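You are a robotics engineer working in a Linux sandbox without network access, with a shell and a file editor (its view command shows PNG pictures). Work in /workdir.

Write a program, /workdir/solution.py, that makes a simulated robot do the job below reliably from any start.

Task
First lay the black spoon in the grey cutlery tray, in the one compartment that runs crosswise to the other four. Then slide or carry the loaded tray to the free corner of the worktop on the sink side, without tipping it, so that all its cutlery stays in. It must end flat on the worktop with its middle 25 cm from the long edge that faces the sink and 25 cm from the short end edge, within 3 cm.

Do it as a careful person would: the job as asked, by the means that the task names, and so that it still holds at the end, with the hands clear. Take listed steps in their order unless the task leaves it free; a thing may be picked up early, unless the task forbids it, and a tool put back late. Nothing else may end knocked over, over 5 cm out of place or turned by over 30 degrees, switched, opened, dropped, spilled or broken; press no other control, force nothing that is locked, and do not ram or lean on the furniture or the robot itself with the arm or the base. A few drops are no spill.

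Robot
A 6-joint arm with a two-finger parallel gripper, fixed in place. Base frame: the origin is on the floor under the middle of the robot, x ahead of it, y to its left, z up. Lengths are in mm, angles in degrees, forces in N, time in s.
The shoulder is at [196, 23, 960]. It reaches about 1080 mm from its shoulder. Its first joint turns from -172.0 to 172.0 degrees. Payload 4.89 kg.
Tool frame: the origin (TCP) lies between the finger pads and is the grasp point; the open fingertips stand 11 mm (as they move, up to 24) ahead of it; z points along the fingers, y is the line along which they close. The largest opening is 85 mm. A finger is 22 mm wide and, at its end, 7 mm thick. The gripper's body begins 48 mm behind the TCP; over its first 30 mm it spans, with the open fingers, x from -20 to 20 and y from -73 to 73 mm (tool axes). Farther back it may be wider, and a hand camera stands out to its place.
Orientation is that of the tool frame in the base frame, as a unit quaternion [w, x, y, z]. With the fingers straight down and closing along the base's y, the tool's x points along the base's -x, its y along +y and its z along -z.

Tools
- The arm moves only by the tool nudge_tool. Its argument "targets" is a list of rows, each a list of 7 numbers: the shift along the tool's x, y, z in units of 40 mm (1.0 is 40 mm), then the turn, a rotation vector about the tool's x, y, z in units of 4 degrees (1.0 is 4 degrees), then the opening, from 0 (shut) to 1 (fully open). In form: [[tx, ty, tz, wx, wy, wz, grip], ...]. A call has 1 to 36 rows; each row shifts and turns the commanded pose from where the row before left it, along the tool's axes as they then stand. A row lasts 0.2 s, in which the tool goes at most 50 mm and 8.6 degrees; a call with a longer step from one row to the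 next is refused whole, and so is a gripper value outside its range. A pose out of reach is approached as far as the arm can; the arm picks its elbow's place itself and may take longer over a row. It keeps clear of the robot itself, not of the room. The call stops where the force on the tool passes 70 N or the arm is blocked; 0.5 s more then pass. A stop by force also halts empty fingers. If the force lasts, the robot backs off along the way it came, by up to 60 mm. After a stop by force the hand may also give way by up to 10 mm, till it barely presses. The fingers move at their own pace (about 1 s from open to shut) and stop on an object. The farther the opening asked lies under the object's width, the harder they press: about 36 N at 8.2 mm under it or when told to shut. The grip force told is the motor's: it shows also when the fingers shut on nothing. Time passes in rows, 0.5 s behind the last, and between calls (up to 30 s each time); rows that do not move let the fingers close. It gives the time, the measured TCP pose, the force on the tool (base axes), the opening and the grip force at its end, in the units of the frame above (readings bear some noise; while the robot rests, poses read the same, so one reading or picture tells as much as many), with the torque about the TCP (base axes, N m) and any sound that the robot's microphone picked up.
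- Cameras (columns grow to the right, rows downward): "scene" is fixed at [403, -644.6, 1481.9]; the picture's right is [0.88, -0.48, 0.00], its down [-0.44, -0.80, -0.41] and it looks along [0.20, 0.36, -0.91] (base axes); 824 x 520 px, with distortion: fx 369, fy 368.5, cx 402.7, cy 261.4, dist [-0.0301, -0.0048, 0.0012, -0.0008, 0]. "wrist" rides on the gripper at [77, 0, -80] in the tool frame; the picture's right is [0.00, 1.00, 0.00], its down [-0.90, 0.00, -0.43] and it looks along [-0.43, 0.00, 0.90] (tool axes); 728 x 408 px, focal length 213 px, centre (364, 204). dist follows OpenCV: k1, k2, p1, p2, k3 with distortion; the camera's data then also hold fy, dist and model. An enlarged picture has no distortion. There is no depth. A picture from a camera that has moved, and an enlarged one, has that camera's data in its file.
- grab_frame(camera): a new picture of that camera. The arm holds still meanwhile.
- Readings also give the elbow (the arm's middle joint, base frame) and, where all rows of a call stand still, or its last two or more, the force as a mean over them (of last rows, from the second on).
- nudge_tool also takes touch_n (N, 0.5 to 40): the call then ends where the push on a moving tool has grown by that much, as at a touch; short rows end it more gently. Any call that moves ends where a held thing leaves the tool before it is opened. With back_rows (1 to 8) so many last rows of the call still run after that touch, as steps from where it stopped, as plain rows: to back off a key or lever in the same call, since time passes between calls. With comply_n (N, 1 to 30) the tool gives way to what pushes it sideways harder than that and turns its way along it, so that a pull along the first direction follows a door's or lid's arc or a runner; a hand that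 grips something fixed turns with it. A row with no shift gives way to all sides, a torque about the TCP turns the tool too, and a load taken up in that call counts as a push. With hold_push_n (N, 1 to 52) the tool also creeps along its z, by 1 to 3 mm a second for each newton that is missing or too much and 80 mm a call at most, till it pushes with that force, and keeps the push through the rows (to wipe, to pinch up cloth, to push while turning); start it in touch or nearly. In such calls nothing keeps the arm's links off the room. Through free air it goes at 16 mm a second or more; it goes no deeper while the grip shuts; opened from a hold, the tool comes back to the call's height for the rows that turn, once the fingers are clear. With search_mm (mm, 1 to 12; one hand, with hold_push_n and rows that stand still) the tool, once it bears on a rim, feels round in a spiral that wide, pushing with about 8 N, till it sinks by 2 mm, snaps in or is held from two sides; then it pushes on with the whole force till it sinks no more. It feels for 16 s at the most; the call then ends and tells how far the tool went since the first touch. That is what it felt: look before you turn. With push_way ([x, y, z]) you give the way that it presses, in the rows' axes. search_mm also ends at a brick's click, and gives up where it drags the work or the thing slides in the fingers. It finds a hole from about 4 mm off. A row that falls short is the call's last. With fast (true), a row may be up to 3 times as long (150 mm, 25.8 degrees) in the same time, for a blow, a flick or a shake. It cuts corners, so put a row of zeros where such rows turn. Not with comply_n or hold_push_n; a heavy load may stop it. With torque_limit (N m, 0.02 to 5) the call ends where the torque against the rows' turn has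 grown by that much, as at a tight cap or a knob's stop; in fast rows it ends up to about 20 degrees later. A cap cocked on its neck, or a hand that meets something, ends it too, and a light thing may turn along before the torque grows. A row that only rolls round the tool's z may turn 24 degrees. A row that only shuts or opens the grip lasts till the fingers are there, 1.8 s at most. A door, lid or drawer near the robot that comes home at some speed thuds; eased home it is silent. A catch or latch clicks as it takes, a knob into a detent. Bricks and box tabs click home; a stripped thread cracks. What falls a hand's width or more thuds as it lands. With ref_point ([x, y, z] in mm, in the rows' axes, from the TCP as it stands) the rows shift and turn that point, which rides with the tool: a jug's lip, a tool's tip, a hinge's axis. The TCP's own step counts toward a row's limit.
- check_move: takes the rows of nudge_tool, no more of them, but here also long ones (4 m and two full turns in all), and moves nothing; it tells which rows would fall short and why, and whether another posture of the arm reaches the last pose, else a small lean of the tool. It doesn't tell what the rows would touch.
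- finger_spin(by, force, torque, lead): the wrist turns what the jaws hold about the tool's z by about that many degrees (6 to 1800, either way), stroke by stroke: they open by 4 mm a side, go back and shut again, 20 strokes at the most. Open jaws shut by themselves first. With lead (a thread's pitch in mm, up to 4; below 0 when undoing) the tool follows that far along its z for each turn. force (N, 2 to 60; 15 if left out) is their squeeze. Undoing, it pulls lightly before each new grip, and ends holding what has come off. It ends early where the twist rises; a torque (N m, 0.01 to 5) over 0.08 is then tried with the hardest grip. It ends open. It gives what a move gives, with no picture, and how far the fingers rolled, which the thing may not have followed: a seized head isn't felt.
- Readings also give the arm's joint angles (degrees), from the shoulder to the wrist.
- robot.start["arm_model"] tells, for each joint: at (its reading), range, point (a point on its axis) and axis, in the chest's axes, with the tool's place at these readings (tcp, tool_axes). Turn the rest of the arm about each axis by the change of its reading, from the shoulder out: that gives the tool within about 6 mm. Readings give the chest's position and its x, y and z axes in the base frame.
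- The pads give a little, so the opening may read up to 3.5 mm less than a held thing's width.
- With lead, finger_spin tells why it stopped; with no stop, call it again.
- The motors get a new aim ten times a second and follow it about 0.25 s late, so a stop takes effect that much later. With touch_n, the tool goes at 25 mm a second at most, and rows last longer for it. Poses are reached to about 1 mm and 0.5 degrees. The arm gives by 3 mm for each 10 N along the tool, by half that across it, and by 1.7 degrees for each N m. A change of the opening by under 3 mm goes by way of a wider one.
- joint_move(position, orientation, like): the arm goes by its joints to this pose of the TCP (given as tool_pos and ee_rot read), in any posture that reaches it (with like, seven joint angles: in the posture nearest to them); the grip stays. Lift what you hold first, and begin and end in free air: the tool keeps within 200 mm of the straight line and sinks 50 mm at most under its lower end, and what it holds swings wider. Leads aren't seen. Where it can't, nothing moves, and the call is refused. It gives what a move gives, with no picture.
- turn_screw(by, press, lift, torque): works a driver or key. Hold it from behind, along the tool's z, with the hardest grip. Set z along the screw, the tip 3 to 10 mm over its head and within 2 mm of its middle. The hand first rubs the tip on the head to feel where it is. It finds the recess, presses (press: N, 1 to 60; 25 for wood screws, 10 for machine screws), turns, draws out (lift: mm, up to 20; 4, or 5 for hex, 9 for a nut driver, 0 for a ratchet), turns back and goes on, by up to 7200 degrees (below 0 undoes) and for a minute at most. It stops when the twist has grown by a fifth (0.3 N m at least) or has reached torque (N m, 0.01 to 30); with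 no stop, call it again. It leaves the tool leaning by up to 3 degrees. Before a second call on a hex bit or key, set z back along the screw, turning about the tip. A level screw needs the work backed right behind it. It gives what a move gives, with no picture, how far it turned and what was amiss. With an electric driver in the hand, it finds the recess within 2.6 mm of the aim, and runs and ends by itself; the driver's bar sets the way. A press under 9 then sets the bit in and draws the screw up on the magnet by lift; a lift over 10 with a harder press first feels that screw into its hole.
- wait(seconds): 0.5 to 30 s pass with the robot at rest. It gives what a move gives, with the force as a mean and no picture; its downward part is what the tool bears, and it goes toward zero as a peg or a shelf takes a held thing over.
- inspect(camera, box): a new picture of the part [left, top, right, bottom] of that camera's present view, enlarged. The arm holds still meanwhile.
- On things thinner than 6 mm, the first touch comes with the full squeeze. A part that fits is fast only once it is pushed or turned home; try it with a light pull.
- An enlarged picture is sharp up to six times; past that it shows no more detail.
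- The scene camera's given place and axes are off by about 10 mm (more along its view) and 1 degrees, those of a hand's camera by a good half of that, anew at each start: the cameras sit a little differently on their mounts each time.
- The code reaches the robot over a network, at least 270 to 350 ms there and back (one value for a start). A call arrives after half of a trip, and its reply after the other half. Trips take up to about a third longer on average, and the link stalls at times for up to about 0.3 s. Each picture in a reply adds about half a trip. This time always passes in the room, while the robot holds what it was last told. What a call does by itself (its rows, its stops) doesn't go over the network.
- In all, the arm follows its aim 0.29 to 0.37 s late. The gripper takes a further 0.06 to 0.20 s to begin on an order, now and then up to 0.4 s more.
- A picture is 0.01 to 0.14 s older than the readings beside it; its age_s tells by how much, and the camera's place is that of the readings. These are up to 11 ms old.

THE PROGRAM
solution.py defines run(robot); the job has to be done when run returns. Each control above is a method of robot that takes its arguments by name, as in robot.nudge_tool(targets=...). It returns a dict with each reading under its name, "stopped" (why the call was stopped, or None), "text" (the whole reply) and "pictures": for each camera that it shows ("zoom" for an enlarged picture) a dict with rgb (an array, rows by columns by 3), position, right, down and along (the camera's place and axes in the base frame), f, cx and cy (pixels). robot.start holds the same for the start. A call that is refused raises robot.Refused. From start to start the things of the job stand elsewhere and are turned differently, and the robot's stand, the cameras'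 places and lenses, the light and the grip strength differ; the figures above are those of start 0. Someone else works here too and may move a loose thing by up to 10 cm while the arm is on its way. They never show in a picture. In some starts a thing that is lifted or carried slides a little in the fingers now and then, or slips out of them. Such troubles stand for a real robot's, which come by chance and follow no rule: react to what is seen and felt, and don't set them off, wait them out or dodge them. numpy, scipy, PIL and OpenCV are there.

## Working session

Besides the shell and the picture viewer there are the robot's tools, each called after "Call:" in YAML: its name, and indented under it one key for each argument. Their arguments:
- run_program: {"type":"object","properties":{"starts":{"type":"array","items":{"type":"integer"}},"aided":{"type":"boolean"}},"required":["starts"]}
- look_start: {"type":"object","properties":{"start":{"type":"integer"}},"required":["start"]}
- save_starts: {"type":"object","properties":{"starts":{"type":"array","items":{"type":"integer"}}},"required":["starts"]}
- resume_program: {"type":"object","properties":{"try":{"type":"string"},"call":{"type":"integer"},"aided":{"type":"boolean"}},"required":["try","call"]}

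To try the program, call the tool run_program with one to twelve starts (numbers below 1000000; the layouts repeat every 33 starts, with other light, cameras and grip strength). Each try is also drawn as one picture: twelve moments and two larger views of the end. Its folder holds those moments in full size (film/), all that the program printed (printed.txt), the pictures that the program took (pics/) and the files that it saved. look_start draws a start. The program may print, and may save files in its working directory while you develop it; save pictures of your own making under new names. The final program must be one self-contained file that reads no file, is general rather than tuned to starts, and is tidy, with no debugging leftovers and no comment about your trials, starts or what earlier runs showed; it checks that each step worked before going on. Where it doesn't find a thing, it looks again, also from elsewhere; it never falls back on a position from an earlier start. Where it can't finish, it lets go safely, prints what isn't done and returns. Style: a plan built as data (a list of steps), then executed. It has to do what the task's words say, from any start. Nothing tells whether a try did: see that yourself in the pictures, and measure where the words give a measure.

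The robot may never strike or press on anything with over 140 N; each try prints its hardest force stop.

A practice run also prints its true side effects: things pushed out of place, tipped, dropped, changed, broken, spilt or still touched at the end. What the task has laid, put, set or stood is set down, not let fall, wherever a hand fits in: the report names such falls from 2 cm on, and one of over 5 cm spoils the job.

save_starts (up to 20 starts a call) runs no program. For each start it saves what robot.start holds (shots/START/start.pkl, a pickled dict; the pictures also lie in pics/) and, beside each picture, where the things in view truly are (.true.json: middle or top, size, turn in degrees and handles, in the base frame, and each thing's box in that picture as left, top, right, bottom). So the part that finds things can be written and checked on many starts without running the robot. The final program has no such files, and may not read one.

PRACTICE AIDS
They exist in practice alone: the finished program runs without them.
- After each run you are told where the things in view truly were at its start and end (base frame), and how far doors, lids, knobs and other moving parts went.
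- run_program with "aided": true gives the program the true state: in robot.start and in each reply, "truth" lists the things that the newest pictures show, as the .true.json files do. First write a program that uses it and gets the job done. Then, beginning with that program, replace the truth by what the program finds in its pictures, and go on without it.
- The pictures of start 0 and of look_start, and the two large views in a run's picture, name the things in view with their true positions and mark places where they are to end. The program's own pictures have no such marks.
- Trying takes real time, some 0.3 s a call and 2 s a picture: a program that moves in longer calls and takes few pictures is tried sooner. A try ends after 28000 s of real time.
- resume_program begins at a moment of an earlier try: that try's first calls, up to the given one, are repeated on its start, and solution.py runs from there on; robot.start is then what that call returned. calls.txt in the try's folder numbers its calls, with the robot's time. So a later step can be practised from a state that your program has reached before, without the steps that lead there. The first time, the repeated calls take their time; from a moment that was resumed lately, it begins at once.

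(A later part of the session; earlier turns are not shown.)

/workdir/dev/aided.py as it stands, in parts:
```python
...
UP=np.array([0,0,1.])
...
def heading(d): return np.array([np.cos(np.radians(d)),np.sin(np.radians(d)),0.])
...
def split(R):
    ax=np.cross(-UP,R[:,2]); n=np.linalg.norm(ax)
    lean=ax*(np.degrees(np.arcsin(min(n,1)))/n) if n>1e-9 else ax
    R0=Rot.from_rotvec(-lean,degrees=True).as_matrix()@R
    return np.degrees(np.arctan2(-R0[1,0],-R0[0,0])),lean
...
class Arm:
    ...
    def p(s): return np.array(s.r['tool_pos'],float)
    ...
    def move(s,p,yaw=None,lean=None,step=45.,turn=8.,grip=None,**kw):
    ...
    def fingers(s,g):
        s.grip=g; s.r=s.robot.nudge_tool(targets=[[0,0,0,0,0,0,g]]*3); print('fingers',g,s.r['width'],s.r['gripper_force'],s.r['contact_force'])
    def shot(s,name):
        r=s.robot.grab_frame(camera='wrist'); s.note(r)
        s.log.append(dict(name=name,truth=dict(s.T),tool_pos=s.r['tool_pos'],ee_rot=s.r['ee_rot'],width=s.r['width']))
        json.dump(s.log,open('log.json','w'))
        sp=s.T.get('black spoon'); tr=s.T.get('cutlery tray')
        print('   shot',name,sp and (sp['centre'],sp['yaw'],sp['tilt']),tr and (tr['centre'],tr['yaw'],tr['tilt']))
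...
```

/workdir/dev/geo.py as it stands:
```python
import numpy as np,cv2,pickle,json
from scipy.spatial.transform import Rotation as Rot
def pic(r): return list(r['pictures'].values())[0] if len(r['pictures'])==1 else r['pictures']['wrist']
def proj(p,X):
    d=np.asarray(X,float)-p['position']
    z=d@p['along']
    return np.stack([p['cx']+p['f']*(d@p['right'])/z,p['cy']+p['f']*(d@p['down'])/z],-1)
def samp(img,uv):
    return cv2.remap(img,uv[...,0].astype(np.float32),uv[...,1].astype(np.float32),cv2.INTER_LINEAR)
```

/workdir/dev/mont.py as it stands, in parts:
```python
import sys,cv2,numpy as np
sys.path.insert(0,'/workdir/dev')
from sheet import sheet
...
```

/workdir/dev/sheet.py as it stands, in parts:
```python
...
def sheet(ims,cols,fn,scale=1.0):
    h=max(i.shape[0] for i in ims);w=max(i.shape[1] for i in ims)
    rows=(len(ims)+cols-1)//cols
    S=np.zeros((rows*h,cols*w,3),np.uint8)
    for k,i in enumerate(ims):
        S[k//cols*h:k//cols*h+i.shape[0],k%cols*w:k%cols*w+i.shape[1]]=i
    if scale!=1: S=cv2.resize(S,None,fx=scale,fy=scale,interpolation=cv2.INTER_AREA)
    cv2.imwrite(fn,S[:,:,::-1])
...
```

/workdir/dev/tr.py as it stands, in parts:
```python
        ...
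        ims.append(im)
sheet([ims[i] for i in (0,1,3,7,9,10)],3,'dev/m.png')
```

Call:
run_program:
  starts: [1,2,3,4,7,10,15,17,19,22]
  aided: true

```text
start 1: the program ran to its end; ended at 149 s after 95 calls; force stops 0; side effects: none; picture: runs/007_start1/film.png
truly, at the start (base frame, mm): black spoon middle [599.0, -540.0, 925.0], turned -46.0 degrees; tray top [589.0, -390.0, 918.0], turned 180.0 degrees; cutlery tray middle [589.0, -252.0, 939.0], turned 180.0 degrees; peninsula worktop top [765.0, -370.0, 914.0], turned 180.0 degrees; fork middle [539.0, -219.0, 929.0], turned 90.0 degrees; fork middle [571.0, -219.0, 929.0], turned 90.0 degrees
truly, at the end (base frame, mm): black spoon middle [509.0, -454.0, 925.0], turned -15.0 degrees; tray top [602.0, 12.0, 918.0], turned 180.0 degrees; cutlery tray middle [602.0, 150.0, 939.0], turned 180.0 degrees; peninsula worktop top [765.0, -370.0, 914.0], turned 180.0 degrees; dessert spoon middle [636.0, 183.0, 927.0], turned 90.0 degrees; fork middle [585.0, 183.0, 929.0], turned 90.0 degrees; fork middle [553.0, 183.0, 929.0], turned 90.0 degrees; kitchen scale tare button middle [904.0, 191.0, 933.0], slid to -0.0 (shut 0.0, open 2.0)
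truly, parts that move: kitchen scale tare button slides from 0 (shut) to 2 (open) mm: -0 at the start, -0 to -0 on the way, -0 at the end

start 2: the program ran to its end; ended at 108 s after 57 calls; force stops 0; side effects: none; picture: runs/007_start2/film.png
truly, at the start (base frame, mm): black spoon middle [636.0, -588.0, 925.0], turned 62.0 degrees; tray top [518.0, -393.0, 918.0], turned 180.0 degrees; cutlery tray middle [518.0, -255.0, 939.0], turned 180.0 degrees; peninsula worktop top [715.0, -370.0, 914.0], turned 180.0 degrees; dessert spoon middle [552.0, -222.0, 927.0], turned 90.0 degrees; fork middle [500.0, -222.0, 929.0], turned 90.0 degrees; fork middle [468.0, -222.0, 929.0], turned 90.0 degrees
truly, at the end (base frame, mm): black spoon middle [547.0, 11.0, 929.0], turned 0.0 degrees; tray top [551.0, 12.0, 918.0], turned -180.0 degrees; cutlery tray middle [551.0, 150.0, 939.0], turned -180.0 degrees; peninsula worktop top [715.0, -370.0, 914.0], turned 180.0 degrees; dessert spoon middle [585.0, 183.0, 927.0], turned 90.0 degrees; fork middle [533.0, 183.0, 929.0], turned 90.0 degrees; fork middle [501.0, 183.0, 929.0], turned 90.0 degrees
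truly, parts that move: curry jar flip lid turns from 0 (shut) to 170 (open) degrees: 152 at the start, 152 to 152 on the way, 152 at the end

start 3: the program ran to its end; ended at 110 s after 60 calls; force stops 0; side effects: none; picture: runs/007_start3/film.png
truly, at the start (base frame, mm): black spoon middle [507.0, -703.0, 925.0], turned 48.0 degrees; tray top [579.0, -515.0, 918.0], turned 180.0 degrees; cutlery tray middle [579.0, -377.0, 939.0], turned 180.0 degrees; peninsula worktop top [815.0, -470.0, 914.0], turned 180.0 degrees
truly, at the end (base frame, mm): black spoon middle [646.0, -89.0, 929.0], turned 1.0 degrees; tray top [651.0, -89.0, 918.0], turned -180.0 degrees; cutlery tray middle [651.0, 49.0, 939.0], turned -180.0 degrees; peninsula worktop top [815.0, -470.0, 914.0], turned 180.0 degrees; dessert spoon middle [684.0, 82.0, 927.0], turned 90.0 degrees; fork middle [633.0, 82.0, 929.0], turned 90.0 degrees; fork middle [601.0, 82.0, 929.0], turned 90.0 degrees; kitchen scale tare button middle [954.0, 31.0, 933.0], slid to -0.0 (shut 0.0, open 2.0)
truly, parts that move: kitchen scale tare button slides from 0 (shut) to 2 (open) mm: -0 at the start, -0 to -0 on the way, -0 at the end

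start 4: the program ran to its end; ended at 101 s after 57 calls; force stops 0; side effects: none; picture: runs/007_start4/film.png
truly, at the start (base frame, mm): black spoon middle [686.0, -694.0, 925.0], turned -6.0 degrees; tray top [663.0, -395.0, 918.0], turned 180.0 degrees; cutlery tray middle [663.0, -257.0, 939.0], turned 180.0 degrees; fork middle [613.0, -224.0, 929.0], turned 90.0 degrees; fork middle [645.0, -224.0, 929.0], turned 90.0 degrees; dessert spoon middle [697.0, -224.0, 927.0], turned 90.0 degrees
truly, at the end (base frame, mm): black spoon middle [645.0, -36.0, 929.0], turned 1.0 degrees; tray top [651.0, -37.0, 918.0], turned -180.0 degrees; cutlery tray middle [650.0, 101.0, 939.0], turned -180.0 degrees; peninsula worktop top [815.0, -420.0, 914.0], turned 180.0 degrees; dessert spoon middle [684.0, 134.0, 927.0], turned 90.0 degrees; fork middle [632.0, 134.0, 929.0], turned 90.0 degrees; fork middle [600.0, 134.0, 929.0], turned 90.0 degrees

start 7: the program ran to its end; ended at 121 s after 61 calls; force stops 0; side effects: none; picture: runs/007_start7/film.png
truly, at the start (base frame, mm): black spoon middle [495.0, -768.0, 925.0], turned 14.0 degrees; tray top [440.0, -612.0, 918.0], turned 180.0 degrees; cutlery tray middle [440.0, -474.0, 939.0], turned 180.0 degrees; peninsula worktop top [715.0, -420.0, 914.0], turned 180.0 degrees; fork middle [390.0, -441.0, 929.0], turned 90.0 degrees
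truly, at the end (base frame, mm): black spoon middle [548.0, -37.0, 929.0], turned 1.0 degrees; tray top [551.0, -39.0, 918.0], turned 180.0 degrees; cutlery tray middle [552.0, 99.0, 939.0], turned 180.0 degrees; peninsula worktop top [715.0, -420.0, 914.0], turned 180.0 degrees; dessert spoon middle [586.0, 131.0, 927.0], turned 90.0 degrees; fork middle [534.0, 132.0, 929.0], turned 90.0 degrees; fork middle [502.0, 132.0, 929.0], turned 90.0 degrees; kitchen scale tare button middle [777.0, 115.0, 933.0], slid to -0.0 (shut 0.0, open 2.0)
truly, parts that move: kitchen scale tare button slides from 0 (shut) to 2 (open) mm: -0 at the start, -0 to -0 on the way, -0 at the end

start 10: the program ran to its end; ended at 109 s after 57 calls; force stops 0; side effects: none; picture: runs/007_start10/film.png
truly, at the start (base frame, mm): black spoon middle [649.0, -640.0, 925.0], turned -160.0 degrees; tray top [669.0, -515.0, 918.0], turned 180.0 degrees; cutlery tray middle [669.0, -377.0, 939.0], turned 180.0 degrees; peninsula worktop top [715.0, -470.0, 914.0], turned 180.0 degrees
truly, at the end (base frame, mm): black spoon middle [556.0, -91.0, 929.0], turned 180.0 degrees; tray top [549.0, -89.0, 918.0], turned -180.0 degrees; cutlery tray middle [549.0, 49.0, 939.0], turned -180.0 degrees; peninsula worktop top [715.0, -470.0, 914.0], turned 180.0 degrees; dessert spoon middle [582.0, 82.0, 927.0], turned 90.0 degrees; fork middle [530.0, 82.0, 929.0], turned 90.0 degrees; fork middle [498.0, 82.0, 929.0], turned 90.0 degrees; kitchen scale tare button middle [854.0, 103.0, 933.0], slid to -0.0 (shut 0.0, open 2.0)
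truly, parts that move: curry jar inner flap turns from 0 (shut) to 110 (open) degrees: -0 at the start, -0 to -0 on the way, -0 at the end; curry jar flip lid turns from 0 (shut) to 170 (open) degrees: 152 at the start, 152 to 152 on the way, 152 at the end; kitchen scale tare button slides from 0 (shut) to 2 (open) mm: -0 at the start, -0 to -0 on the way, -0 at the end

start 15: the program ran to its end; ended at 131 s after 71 calls; force stops 0; side effects: none; picture: runs/007_start15/film.png
truly, at the start (base frame, mm): black spoon middle [649.0, -608.0, 925.0], turned -16.0 degrees; tray top [679.0, -504.0, 918.0], turned 180.0 degrees; cutlery tray middle [679.0, -366.0, 939.0], turned 180.0 degrees; fork middle [661.0, -333.0, 929.0], turned 90.0 degrees; dessert spoon middle [713.0, -333.0, 927.0], turned 90.0 degrees
truly, at the end (base frame, mm): black spoon middle [643.0, -88.0, 929.0], turned 1.0 degrees; tray top [649.0, -88.0, 918.0], turned 180.0 degrees; cutlery tray middle [649.0, 50.0, 939.0], turned 180.0 degrees; peninsula worktop top [815.0, -470.0, 914.0], turned 180.0 degrees; dessert spoon middle [683.0, 83.0, 927.0], turned 90.0 degrees; fork middle [631.0, 83.0, 929.0], turned 90.0 degrees; fork middle [599.0, 84.0, 929.0], turned 90.0 degrees; kitchen scale tare button middle [915.0, 65.0, 933.0], slid to -0.0 (shut 0.0, open 2.0)
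truly, parts that move: kitchen scale tare button slides from 0 (shut) to 2 (open) mm: -0 at the start, -0 to -0 on the way, -0 at the end

start 17: the program ran to its end; ended at 107 s after 57 calls; force stops 0; side effects: none; picture: runs/007_start17/film.png
truly, at the start (base frame, mm): black spoon middle [767.0, -664.0, 925.0], turned -173.0 degrees; tray top [726.0, -400.0, 918.0], turned 180.0 degrees; cutlery tray middle [726.0, -262.0, 939.0], turned 180.0 degrees; peninsula worktop top [815.0, -420.0, 914.0], turned 180.0 degrees
truly, at the end (base frame, mm): black spoon middle [655.0, -54.0, 930.0], turned 177.0 degrees; tray top [650.0, -39.0, 918.0], turned 180.0 degrees; cutlery tray middle [650.0, 99.0, 939.0], turned 180.0 degrees; peninsula worktop top [815.0, -420.0, 914.0], turned 180.0 degrees; dessert spoon middle [684.0, 132.0, 927.0], turned 90.0 degrees; fork middle [632.0, 132.0, 929.0], turned 90.0 degrees; fork middle [600.0, 132.0, 929.0], turned 90.0 degrees; kitchen scale tare button middle [907.0, 115.0, 933.0], slid to -0.0 (shut 0.0, open 2.0)
truly, parts that move: kitchen scale tare button slides from 0 (shut) to 2 (open) mm: -0 at the start, -0 to -0 on the way, -0 at the end; curry jar flip lid turns from 0 (shut) to 170 (open) degrees: 152 at the start, 152 to 152 on the way, 152 at the end

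start 19: the program ran to its end; ended at 109 s after 57 calls; force stops 0; side effects: none; picture: runs/007_start19/film.png
truly, at the start (base frame, mm): black spoon middle [702.0, -730.0, 925.0], turned -21.0 degrees; tray top [767.0, -452.0, 918.0], turned 180.0 degrees; cutlery tray middle [767.0, -314.0, 939.0], turned 180.0 degrees; peninsula worktop top [815.0, -470.0, 914.0], turned 180.0 degrees; fork middle [749.0, -281.0, 929.0], turned 90.0 degrees; dessert spoon middle [801.0, -281.0, 927.0], turned 90.0 degrees
truly, at the end (base frame, mm): black spoon middle [642.0, -91.0, 929.0], turned 1.0 degrees; tray top [649.0, -90.0, 918.0], turned -180.0 degrees; cutlery tray middle [648.0, 48.0, 939.0], turned -180.0 degrees; peninsula worktop top [815.0, -470.0, 914.0], turned 180.0 degrees; dessert spoon middle [682.0, 81.0, 927.0], turned 90.0 degrees; fork middle [630.0, 81.0, 929.0], turned 90.0 degrees; fork middle [598.0, 81.0, 929.0], turned 90.0 degrees
truly, parts that move: curry jar inner flap turns from 0 (shut) to 110 (open) degrees: -0 at the start, -0 to -0 on the way, -0 at the end; curry jar flip lid turns from 0 (shut) to 170 (open) degrees: 152 at the start, 152 to 152 on the way, 152 at the end; kitchen scale tare button slides from 0 (shut) to 2 (open) mm: -0 at the start, -0 to -0 on the way, -0 at the end

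start 22: the program ran to its end; ended at 151 s after 85 calls; force stops 0; side effects: none; picture: runs/007_start22/film.png
truly, at the start (base frame, mm): black spoon middle [639.0, -781.0, 925.0], turned 95.0 degrees; tray top [667.0, -416.0, 918.0], turned 180.0 degrees; cutlery tray middle [667.0, -278.0, 939.0], turned 180.0 degrees; peninsula worktop top [765.0, -420.0, 914.0], turned 180.0 degrees; fork middle [617.0, -245.0, 929.0], turned 90.0 degrees; fork middle [649.0, -245.0, 929.0], turned 90.0 degrees; dessert spoon middle [701.0, -245.0, 927.0], turned 90.0 degrees
truly, at the end (base frame, mm): black spoon middle [606.0, -41.0, 929.0], turned -179.0 degrees; tray top [600.0, -38.0, 918.0], turned -180.0 degrees; cutlery tray middle [600.0, 100.0, 939.0], turned -180.0 degrees; peninsula worktop top [765.0, -420.0, 914.0], turned 180.0 degrees; dessert spoon middle [634.0, 133.0, 927.0], turned 90.0 degrees; fork middle [582.0, 133.0, 929.0], turned 90.0 degrees; fork middle [550.0, 133.0, 929.0], turned 90.0 degrees
truly, parts that move: curry jar flip lid turns from 0 (shut) to 170 (open) degrees: 152 at the start, 152 to 152 on the way, 152 at the end; kitchen scale tare button slides from 0 (shut) to 2 (open) mm: -0 at the start, -0 to -0 on the way, -0 at the end
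```

```bash
cd /workdir && cat > dev/tr.sh <<'E'
#!/bin/bash
grep -vE "shot (survey|cal|corner)" $1/trace.txt | tail -n +9 | sed -E "s/\['mean force[^]]*\]'\]//; s/, 'mean force[^]]*\]'//; s/: the force on the tool changed.*//; s/\.0([],)])/\1/g; s/ +/ /g" | cut -c1-170
E
chmod +x dev/tr.sh; dev/tr.sh runs/007_start1 | head -60
```

```text
move [ 614. -556. 1145.] -46 [-4. -4. 0.] err [-0.8 4. 4.6] 0.3 t 34.8 F [-0.3, -0.5, -0.4] w 34.1 
 shot spoon ([599, -540, 925], -46, 0) ([589, -252, 939], 180, 0)
move [ 602. -544. 996.] -46 [-0. -0. 0.] err [ 0.8 -3.6 -4.8] 0.4 t 37.5 F [-1.4, -0.1, -0.1] w 34.1 
move [ 602. -544. 996.] -46 [-0. -0. 0.] err [-0.9 0.5 0.6] 0.4 t 39.0 F [0.7, 0.2, -1] w 34.1 
 shot pregrasp ([545, -554, 925], -63, 0) ([589, -252, 939], 180, 0)
move [ 547. -558. 996.] -63 [-0. -0. 0.] err [ 0.9 -2.6 2.8] 0.1 t 41.5 F [0.6, -0.1, 0.2] w 34.1 
move [ 547. -558. 996.] -63 [-0. -0. 0.] err [ 0. 0.3 -0.2] 0.1 t 43.1 F [-0.9, -0.4, 0.1] w 34.1 
 shot pregrasp ([545, -554, 925], -63, 0) ([589, -252, 939], 180, 0)
move [ 547. -558. 926.] -63 [-0. -0. 0.] err [-0.9 2.9 11.2] 0.0 t 47.9 F [-0.5, 0.9, 0.8] w 34.1 ['stopped in row 17
touch 937.2
move [ 546. -556. 944.] -63 [-0. -0. 0.] err [ 0.2 -0.8 0.2] 0.0 t 49.4 F [0.7, 0.6, 0.2] w 34.1 
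 shot around ([545, -554, 925], -63, 0) ([589, -252, 939], 180, 0)
fingers 0.0 6.7 34.8 [0.5, 0.2, 0.1]
 shot gripped ([545, -554, 925], -63, 1) ([589, -252, 939], 180, 0)
move [ 547. -556. 974.] -63 [-0. -0. 0.] err [ 0.8 0.3 -0.1] 0.4 t 54.4 F [-0.4, 0.1, 0.2] w 6.7 
 shot lifted ([546, -554, 955], -63, 1) ([589, -252, 939], 180, 0)
move [ 547. -556. 1029.] -63 [ 0. 0. -0.] err [-0.6 0.9 -1. ] 0.0 t 56.9 F [-1.1, 0.2, -0.5] w 6.7 
move [ 589. -391. 1030.] 0 [-0. -0. -0.] err [-0.5 0.6 0.1] 0.3 t 59.7 F [-0.1, -0.4, 0.3] w 0.0 ['mean force: [0.23, 0.96, -0.12]', 'stopped in row 10: the held thing le
 shot above ([509, -454, 925], -15, 0) ([589, -252, 939], 180, 0)
move [ 588. -390. 1110.] 0 [-0. -0. 0.] err [ 0.4 -1.3 -1. ] 0.1 t 62.0 F [-0.1, 0.5, -0.1] w 33.9 
 shot lost ([509, -454, 925], -15, 0) ([589, -252, 939], 180, 0)
move [ 548. -464. 1143.] -15 [-0. -0. 0.] err [-0.3 1.4 1.4] 0.2 t 64.3 F [0.1, 0.3, 0.2] w 33.9 
 shot spoon ([509, -454, 925], -15, 0) ([589, -252, 939], 180, 0)
move [ 514. -455. 996.] -15 [-0. -0. 0.] err [-0.6 -0.9 0.1] 0.3 t 67.0 F [-0.9, 0.2, 1.1] w 33.9 
move [ 514. -455. 996.] -15 [-0. -0. 0.] err [ 0.1 0.4 -1. ] 0.3 t 68.5 F [-1.1, 0.3, -0.8] w 33.9 
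 shot pregrasp ([509, -454, 925], -15, 0) ([589, -252, 939], 180, 0)
move [ 514. -455. 926.] -15 [ 0. 0. -0.] err [ 0.4 -0.3 60.8] 0.1 t 70.8 F [-0.1, -0.5, 1.9] w 33.9 ['stopped in row 5
touch 986.8
move [ 514. -456. 994.] -15 [ 0. 0. -0.] err [0.2 0.4 0.1] 0.1 t 72.4 F [0.2, 0.3, 0] w 33.9 
 shot around ([509, -454, 925], -15, 0) ([589, -252, 939], 180, 0)
fingers 0.0 0.0 29.8 [-0.5, -0.1, 0.3]
 shot gripped ([509, -454, 925], -15, 0) ([589, -252, 939], 180, 0)
move [ 514. -455. 1024.] -15 [ 0. 0. -0.] err [ 1. -0.4 -0.3] 0.0 t 77.3 F [-0.6, 0.4, 0.4] w 0.0 
 shot lifted ([509, -454, 925], -15, 0) ([589, -252, 939], 180, 0)
move [ 515. -456. 1104.] -15 [ 0. 0. -0.] err [-2.6 -0.7 -1.5] 0.0 t 79.6 F [0, 0.7, -0.6] w 33.9 
 shot lost ([509, -454, 925], -15, 0) ([589, -252, 939], 180, 0)
move [ 548. -464. 1143.] -15 [-0. -0. 0.] err [-0.6 2.1 -0.2] 0.3 t 81.9 F [-0.6, 0.5, -0.6] w 33.9 
 shot spoon ([509, -454, 925], -15, 0) ([589, -252, 939], 180, 0)
move [ 514. -455. 996.] -15 [-0. -0. 0.] err [-1.9 1.8 3. ] 0.1 t 84.6 F [-0.2, -1, 0.4] w 33.9 
move [ 514. -455. 996.] -15 [-0. -0. 0.] err [ 1.7 -1.6 -0.1] 0.1 t 86.1 F [-0.4, -1.3, -0.3] w 33.9 
 shot pregrasp ([509, -454, 925], -15, 0) ([589, -252, 939], 180, 0)
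move [ 514. -455. 926.] -15 [-0. -0. 0.] err [ 3.3 -2.5 59.7] 0.2 t 88.5 F [0.1, 0.3, 0.3] w 33.9 ['stopped in row 5
touch 985.7
move [ 517. -458. 993.] -15 [ 0. -0. 0.] err [-0.1 0.1 0.5] 0.2 t 90.0 F [0.1, 0.1, 0.6] w 33.9 
 shot around ([509, -454, 925], -15, 0) ([589, -252, 939], 180, 0)
fingers 0.0 0.0 29.4 [0.4, 0.5, -0.2]
 shot gripped ([509, -454, 925], -15, 0) ([589, -252, 939], 180, 0)
move [ 517. -458. 1023.] -15 [-0. 0. 0.] err [ 1.3 -0.4 -1.1] 0.0 t 95.0 F [0.4, 0.5, -0.1] w 0.0 
 shot lifted ([509, -454, 925], -15, 0) ([589, -252, 939], 180, 0)
move [ 518. -458. 1102.] -15 [-0. 0. 0.] err [ 2.4 -0.8 -3.6] 0.0 t 97.3 F [0, -1, -1] w 33.9 
 shot lost ([509, -454, 925], -15, 0) ([589, -252, 939], 180, 0)
move [ 548. -464. 1143.] -15 [-0. -0. 0.] err [-2.1 -0.7 2.7] 0.1 t 99.6 F [-0.7, 0.6, -0.6] w 33.9 
 shot spoon ([509, -454, 925], -15, 0) ([589, -252, 939], 180, 0)
move [ 514. -455. 996.] -15 [-0. -0. 0.] err [-1.1 3. 0.7] 0.1 t 102.2 F [-0.2, -0.4, 0] w 33.9 
move [ 514. -455. 996.] -15 [-0. -0. 0.] err [ 0.4 -0.9 -0.5] 0.1 t 103.8 F [0.4, 0, -0.6] w 33.9 
 shot pregrasp ([509, -454, 925], -15, 0) ([589, -252, 939], 180, 0)
move [ 514. -455. 926.] -15 [-0. -0. 0.] err [ 0.2 -0.4 60.9] 0.2 t 106.1 F [0.4, -0.4, 0.7] w 33.9 ['stopped in row 5
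touch 986.9
move [ 514. -456. 994.] -15 [ 0. -0. 0.] err [-0.1 0. 0.7] 0.2 t 107.7 F [-0.3, -0.3, 0.5] w 33.9 
 shot around ([509, -454, 925], -15, 0) ([589, -252, 939], 180, 0)
```

```bash
cd /workdir && for s in 22 15; do echo == $s; dev/tr.sh runs/007_start$s | grep -E "shot|touch|fingers|place|stopped|left|thud" | cut -c1-130 | head -36; done
```

```text
== 22
 shot spoon ([639, -781, 925], 95, 0) ([667, -278, 939], 180, 0)
 shot pregrasp ([639, -781, 925], 95, 0) ([667, -278, 939], 180, 0)
move [ 633. -769. 924.] -85 [-18. -14. 0.] err [-1. -0.8 19.3] 0.1 t 46.3 F [0, -0.9, 0.5] w 34.2 ['stopped in row 16
touch 943.4
 shot around ([639, -781, 925], 95, 0) ([667, -278, 939], 180, 0)
fingers 0.0 6.2 18.3 [-0.3, -0.1, 0.2]
 shot gripped ([638, -781, 925], 98, 2) ([667, -278, 939], 180, 0)
 shot lifted ([647, -786, 925], 105, 0) ([667, -278, 939], 180, 0)
 shot lost ([647, -786, 925], 105, 0) ([667, -278, 939], 180, 0)
 shot spoon ([647, -786, 925], 105, 0) ([667, -278, 939], 180, 0)
 shot pregrasp ([647, -786, 925], 105, 0) ([667, -278, 939], 180, 0)
move [ 640. -773. 924.] -75 [-20. -15. 0.] err [ 0.1 -3.2 18.9] 0.1 t 66.8 F [-1, -0.6, 1] w 34.0 ['stopped in row 15
touch 942.7
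 shot around ([647, -786, 925], 105, 0) ([667, -278, 939], 180, 0)
fingers 0.0 6.5 18.8 [0.3, 0.3, -0.1]
 shot gripped ([646, -787, 925], 107, 5) ([667, -278, 939], 180, 0)
 shot lifted ([647, -792, 925], 107, 0) ([667, -278, 939], 180, 0)
 shot lost ([647, -792, 925], 107, 0) ([667, -278, 939], 180, 0)
 shot spoon ([647, -792, 925], 107, 0) ([667, -278, 939], 180, 0)
 shot pregrasp ([647, -792, 925], 107, 0) ([667, -278, 939], 180, 0)
move [ 639. -779. 924.] -73 [-20. -16. 0.] err [ 0.4 -0.3 18.9] 0.0 t 87.4 F [-0.5, 0.4, 1.7] w 33.7 ['stopped in row 15
touch 942.5
 shot around ([647, -792, 925], 107, 0) ([667, -278, 939], 180, 0)
fingers 0.0 6.5 18.7 [0.4, 0.6, -0.3]
 shot gripped ([647, -792, 925], 110, 2) ([667, -278, 939], 180, 0)
 shot lifted ([647, -794, 956], 110, 3) ([667, -278, 939], 180, 0)
 shot above ([673, -418, 1006], -179, 11) ([667, -278, 939], 180, 0)
 shot above2 ([671, -420, 985], -179, 11) ([667, -278, 939], 180, 0)
move [ 657. -417. 933.] 0 [ 0. -24. 0.] err [ 0.5 1.2 19.9] 0.1 t 107.7 F [0, -0.1, 0.7] w 6.5 ['stopped in row 17
place dz 4.902773449667052
 shot down ([673, -418, 929], -179, 13) ([667, -278, 939], 180, 0)
fingers 0.22 18.9 0.0 [-0.3, 0.6, -0.1]
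 shot released ([673, -420, 929], -179, 0) ([667, -278, 939], 180, 0)
 shot check ([673, -420, 929], -179, 0) ([667, -278, 939], 180, 0)
 shot tray ([673, -420, 929], -179, 0) ([667, -278, 939], 180, 0)
 shot pregrip ([673, -420, 929], -179, 0) ([667, -278, 939], 180, 0)
== 15
 shot spoon ([649, -608, 925], -16, 0) ([679, -366, 939], 180, 0)
 shot pregrasp ([649, -608, 925], -16, 0) ([679, -366, 939], 180, 0)
move [ 654. -609. 926.] -16 [-0. 0. 0.] err [ 0.1 -0.1 11.2] 0.0 t 45.6 F [-0.2, -1.1, 0.9] w 34.2 ['stopped in row 18
touch 937.2
 shot around ([649, -608, 925], -16, 0) ([679, -366, 939], 180, 0)
fingers 0.0 6.4 30.1 [-0.2, -0.3, 0]
 shot gripped ([649, -608, 925], -16, 1) ([679, -366, 939], 180, 0)
 shot lifted ([640, -605, 925], -16, 0) ([679, -366, 939], 180, 0)
 shot lost ([640, -605, 925], -16, 0) ([679, -366, 939], 180, 0)
 shot spoon ([640, -605, 925], -16, 0) ([679, -366, 939], 180, 0)
 shot pregrasp ([640, -605, 925], -16, 0) ([679, -366, 939], 180, 0)
move [ 645. -606. 926.] -16 [ 0. 0. -0.] err [-0. -1.3 11.2] 0.1 t 66.7 F [0.1, 0.1, 1.6] w 34.0 ['stopped in row 17
touch 937.2
 shot around ([640, -605, 925], -16, 0) ([679, -366, 939], 180, 0)
fingers 0.0 6.6 30.7 [-0.1, 0.4, 0.1]
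 shot gripped ([639, -606, 925], -16, 4) ([679, -366, 939], 180, 0)
 shot lifted ([639, -606, 954], -16, 4) ([679, -366, 939], 180, 0)
 shot above ([674, -504, 1011], 0, 4) ([679, -366, 939], 180, 0)
 shot above2 ([673, -504, 990], 0, 4) ([679, -366, 939], 180, 0)
move [ 679. -505. 935.] 0 [-0. 0. 0.] err [ 0.2 -0.8 13.2] 0.0 t 85.6 F [-0.5, 0.6, 0.3] w 6.6 ['stopped in row 18
place dz -1.7997843075814899
 shot down ([674, -505, 929], 0, 4) ([679, -366, 939], 180, 0)
fingers 0.22 18.9 0.0 [-0.1, -0.2, 0]
 shot released ([674, -505, 929], 1, 0) ([679, -366, 939], 180, 0)
 shot check ([674, -505, 929], 1, 0) ([679, -366, 939], 180, 0)
 shot tray ([674, -505, 929], 1, 0) ([679, -366, 939], 180, 0)
 shot pregrip ([674, -505, 929], 1, 0) ([679, -366, 939], 180, 0)
 shot straddle ([674, -505, 929], 1, 0) ([679, -366, 939], 180, 0)
fingers 0.0 3.7 28.1 [0.3, -0.1, -0.1]
 shot gripped tray ([673, -505, 929], 1, 0) ([678, -366, 939], 180, 0)
 shot slid ([645, -504, 929], 1, 0) ([650, -366, 939], -180, 0)
 shot slid ([643, -88, 929], 1, 0) ([649, 50, 939], 180, 0)
fingers 0.3 26.2 0.1 [0.4, 1.2, -0.5]
 shot final ([643, -88, 929], 1, 0) ([649, 50, 939], 180, 0)
```

```bash
cd /workdir && dev/tr.sh runs/007_start17 | grep -E "shot|touch|fingers|place|stopped|left|thud" | cut -c1-130 | head -16;  (cat <<'E'
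import builtins
_out=open('trace.txt','w')
def print(*a): builtins.print(*a,file=_out,flush=True)
E
sed '/^def run/,$d' dev/aided.py) > dev/base.py; cat dev/base.py > solution.py; cat >> solution.py <<'E'
def run(robot):
    a=Arm(robot); Z=914; O=np.zeros(3)
    spoon=lambda:(np.array(a.T['black spoon']['centre']),a.T['black spoon']['yaw'])
    c,sy=spoon()
    a.move([c[0],c[1],1050],sy,O,grip=0.); a.move([c[0],c[1],990],sy-90,O); a.shot('x')
    for s in (-90,-70,-50,-30,-10,10,30,50,75):
        c,sy=spoon(); p=c+s*heading(sy)
        a.move([p[0],p[1],968],sy-90,O);a.move([p[0],p[1],963],sy-90,O)
        a.move([p[0],p[1],935],step=1.5,touch_n=2); z=a.p[2]-24-Z
        a.move([p[0],p[1],975]); a.shot('x')
        builtins.print('top',s,round(z,1),spoon(),a.T['black spoon']['tilt'])
    for s,h in ((-60,2),(-30,2),(0,2),(20,2),(0,8),(0,12),(0,15),(20,12),(20,15),(-30,8),(-30,11)):
        c,sy=spoon(); p=c+s*heading(sy)
        a.move([p[0],p[1],975],sy,O,grip=.3);a.move([p[0],p[1],Z+24+h+3],sy,O);a.move([p[0],p[1],Z+24+h],sy,O)
        z=a.p[2]-24-Z
        a.fingers(0.); a.shot('x'); w=a.r['width']; t0=a.T['black spoon']['tilt']
        a.move(a.p+12*UP); a.shot('x')
        builtins.print('grip',s,round(z,1),w,t0,'lifted',a.r['width'],spoon(),a.T['black spoon']['tilt'])
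        a.move(a.p-11*UP); a.fingers(.3); a.move([p[0],p[1],975]); a.shot('x')
E
```

```text
 shot spoon ([767, -664, 925], -173, 0) ([726, -262, 939], 180, 0)
 shot pregrasp ([767, -664, 925], -173, 0) ([726, -262, 939], 180, 0)
move [ 755. -658. 924.] 7 [-16. -17. 0.] err [ 0.2 1.1 20.5] 0.0 t 44.0 F [0.8, -0.3, 0.4] w 34.6 ['stopped in row 14
touch 944.6
 shot around ([767, -664, 925], -173, 0) ([726, -262, 939], 180, 0)
fingers 0.0 3.0 26.9 [-0.1, 0.6, 1]
 shot gripped ([766, -655, 927], -179, 70) ([726, -262, 939], 180, 0)
 shot lifted ([765, -656, 957], -179, 70) ([726, -262, 939], 180, 0)
 shot above ([731, -393, 1006], 177, 87) ([726, -262, 939], 180, 0)
 shot above2 ([731, -393, 987], 177, 86) ([726, -262, 939], 180, 0)
move [ 720. -401. 934.] 0 [ -0. -14. 0.] err [ 0.8 -0.3 16.9] 0.1 t 63.1 F [0.1, 0.2, 0.3] w 3.0 ['stopped in row 17
place dz 1.875018750128902
 shot down ([731, -393, 930], 177, 98) ([726, -262, 939], 180, 0)
fingers 0.22 18.4 0.1 [0.1, 0.1, 0.7]
 shot released ([731, -414, 930], 178, 174) ([726, -262, 939], 180, 0)
 shot check ([731, -414, 930], 178, 174) ([726, -262, 939], 180, 0)
```

Call:
run_program:
  starts: [0]
  aided: true

```text
start 0: the program ran to its end; ended at 253 s after 169 calls; force stops 0; side effects: none; picture: runs/008_start0/film.png
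truly, at the start (base frame, mm): black spoon middle [549.0, -566.0, 925.0], turned 11.0 degrees; tray top [672.0, -422.0, 918.0], turned 180.0 degrees; cutlery tray middle [672.0, -284.0, 939.0], turned 180.0 degrees; peninsula worktop top [815.0, -420.0, 914.0], turned 180.0 degrees
truly, at the end (base frame, mm): black spoon middle [547.0, -567.0, 925.0], turned 11.0 degrees; cutlery tray middle [672.0, -284.0, 939.0], turned 180.0 degrees; peninsula worktop top [815.0, -420.0, 914.0], turned 180.0 degrees; ramekin middle [550.0, -900.0, 937.0], turned 180.0 degrees; fork middle [622.0, -251.0, 929.0], turned 90.0 degrees; fork middle [654.0, -251.0, 929.0], turned 90.0 degrees; dessert spoon middle [706.0, -251.0, 927.0], turned 90.0 degrees; wooden spoon middle [810.0, -930.0, 922.0], turned 100.0 degrees
top -90 5.1 (array([ 549., -566.,  925.]), 11.0) 0
top -70 9.0 (array([ 549., -566.,  925.]), 11.0) 0
top -50 12.5 (array([ 549., -566.,  925.]), 11.0) 0
top -30 16.6 (array([ 550., -566.,  925.]), 11.0) 0
top -10 19.7 (array([ 550., -566.,  925.]), 11.0) 0
top 10 21.1 (array([ 550., -566.,  925.]), 11.0) 0
top 30 18.5 (array([ 549., -566.,  925.]), 11.0) 0
top 50 13.2 (array([ 549., -566.,  925.]), 11.0) 0
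top 75 6.5 (array([ 549., -566.,  925.]), 11.0) 0
grip -60 1.4 5.1 0 lifted 5.1 (array([ 549., -566.,  935.]), 11.0) 0
grip -30 1.3 6.1 0 lifted 6.1 (array([ 549., -567.,  936.]), 11.0) 0
grip 0 1.8 6.4 0 lifted 6.4 (array([ 548., -567.,  937.]), 11.0) 0
grip 20 1.4 5.6 2 lifted 5.6 (array([ 546., -568.,  936.]), 11.0) 2
grip 0 8.4 6.4 0 lifted 6.4 (array([ 547., -568.,  936.]), 11.0) 0
grip 0 11.2 6.7 1 lifted 6.7 (array([ 548., -568.,  937.]), 11.0) 1
grip 0 15.1 6.8 0 lifted 6.8 (array([ 546., -568.,  936.]), 11.0) 0
grip 20 12.3 5.9 1 lifted 5.9 (array([ 546., -568.,  937.]), 11.0) 1
grip 20 15.2 5.9 2 lifted 5.9 (array([ 546., -567.,  937.]), 11.0) 2
grip -30 7.4 6.4 0 lifted 6.4 (array([ 546., -567.,  938.]), 11.0) 0
grip -30 11.4 6.2 0 lifted 6.2 (array([ 547., -565.,  937.]), 11.0) 0
```

```bash
cd /workdir && cat > dev/data.py <<'E'
import json,glob,cv2,numpy as np
def load(run):
    L=json.load(open(run+'/log.json'))
    fs=sorted(glob.glob(run+'/pics/*_wrist.png'))[1:]
    assert len(fs)>=len(L),(run,len(fs),len(L))
    for e,f in zip(L,fs):
        p=json.load(open(f[:-4]+'.json'))
        for k in('position','right','down','along'): p[k]=np.array(p[k])
        p['rgb']=cv2.imread(f)[:,:,::-1].copy(); e['pic']=p; e['file']=f
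    return L
E
cat > dev/show.py <<'E'
import sys; sys.path.insert(0,'/workdir/dev')
from data import *; from sheet import sheet
ims=[]
for a in sys.argv[3:]:
    run,names=a.split(':'); L=load('runs/'+run)
    for n in names.split(','):
        n,_,k=n.partition('#'); e=[e for e in L if e['name']==n][int(k or 0)]
        im=e['pic']['rgb']; cv2.putText(im,run[4:]+' '+n,(5,400),0,0.8,(255,255,0),2); ims.append(im)
sheet(ims,int(sys.argv[1]),'dev/m.png',float(sys.argv[2]))
E
python3 dev/show.py 3 0.75 007_start1:spoon,pregrasp#1,around,lifted,lost,pregrasp#2 007_start10:around,above2,down,check,pregrip,corner
```

```text
(no output)
```

View /workdir/dev/m.png

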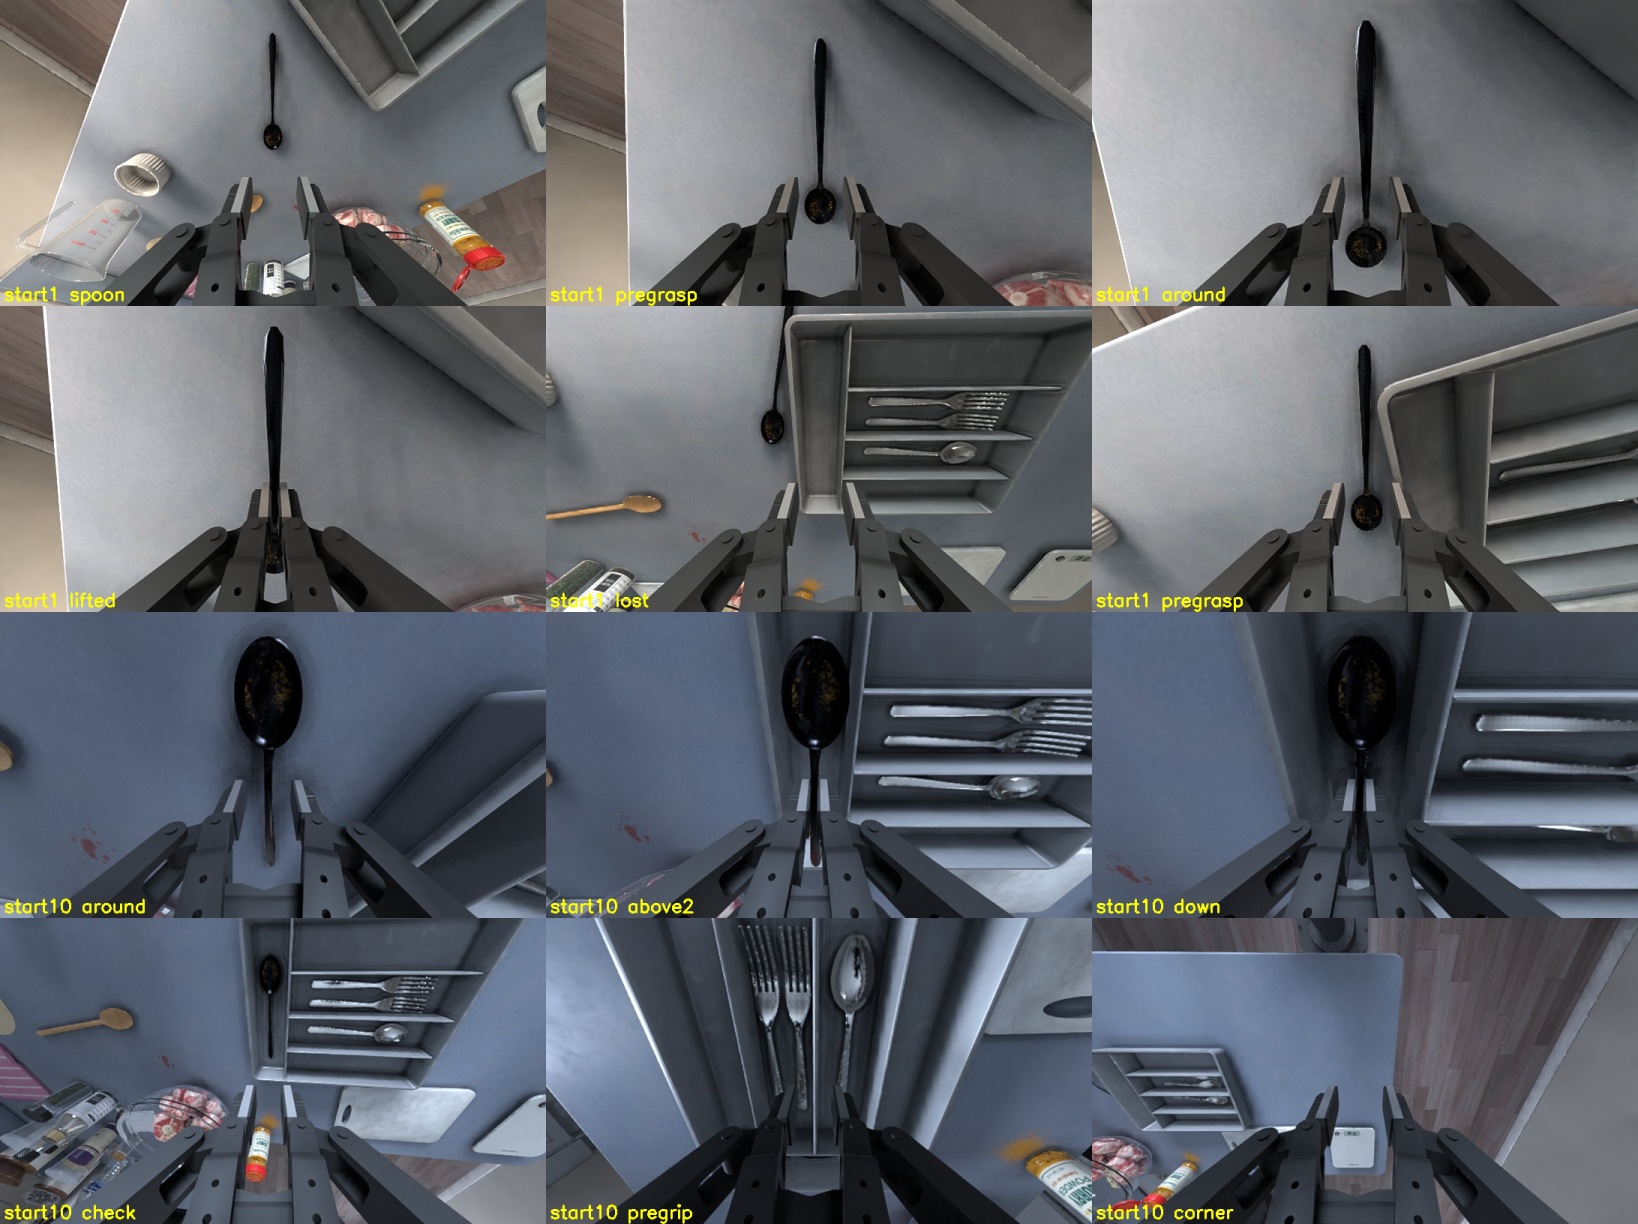

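```bash
cd /workdir && cat > dev/rect.py <<'E'
import sys; sys.path.insert(0,'dev')
from geo import *; from data import *; from sheet import sheet
ims=[]
for run in sorted(glob.glob('runs/007_*')):
    L=load(run)
    e=[e for e in L if e['name']=='cal'][0]; p=e['pic']; c=e['truth']['cutlery tray']['centre']
    x,y=np.meshgrid(np.arange(-170,170,1.25),np.arange(-205,205,1.25),indexing='ij')
    X=np.stack([x+c[0],y+c[1],0*x+963],-1)
    ims.append(samp(p['rgb'],proj(p,X)))
    f=np.log(cv2.GaussianBlur(p['rgb'].astype(np.float32),(0,0),.6)+8)
    G=f.mean(2)-3*(f[...,2]-f[...,0])
    g=samp(G,proj(p,X)); g=np.clip((g-np.median(g))*110+110,0,255).astype(np.uint8)
    ims.append(np.dstack([g]*3))
sheet(ims,4,'dev/m.png')
E
python3 dev/rect.py
```

```text
(no output)
```

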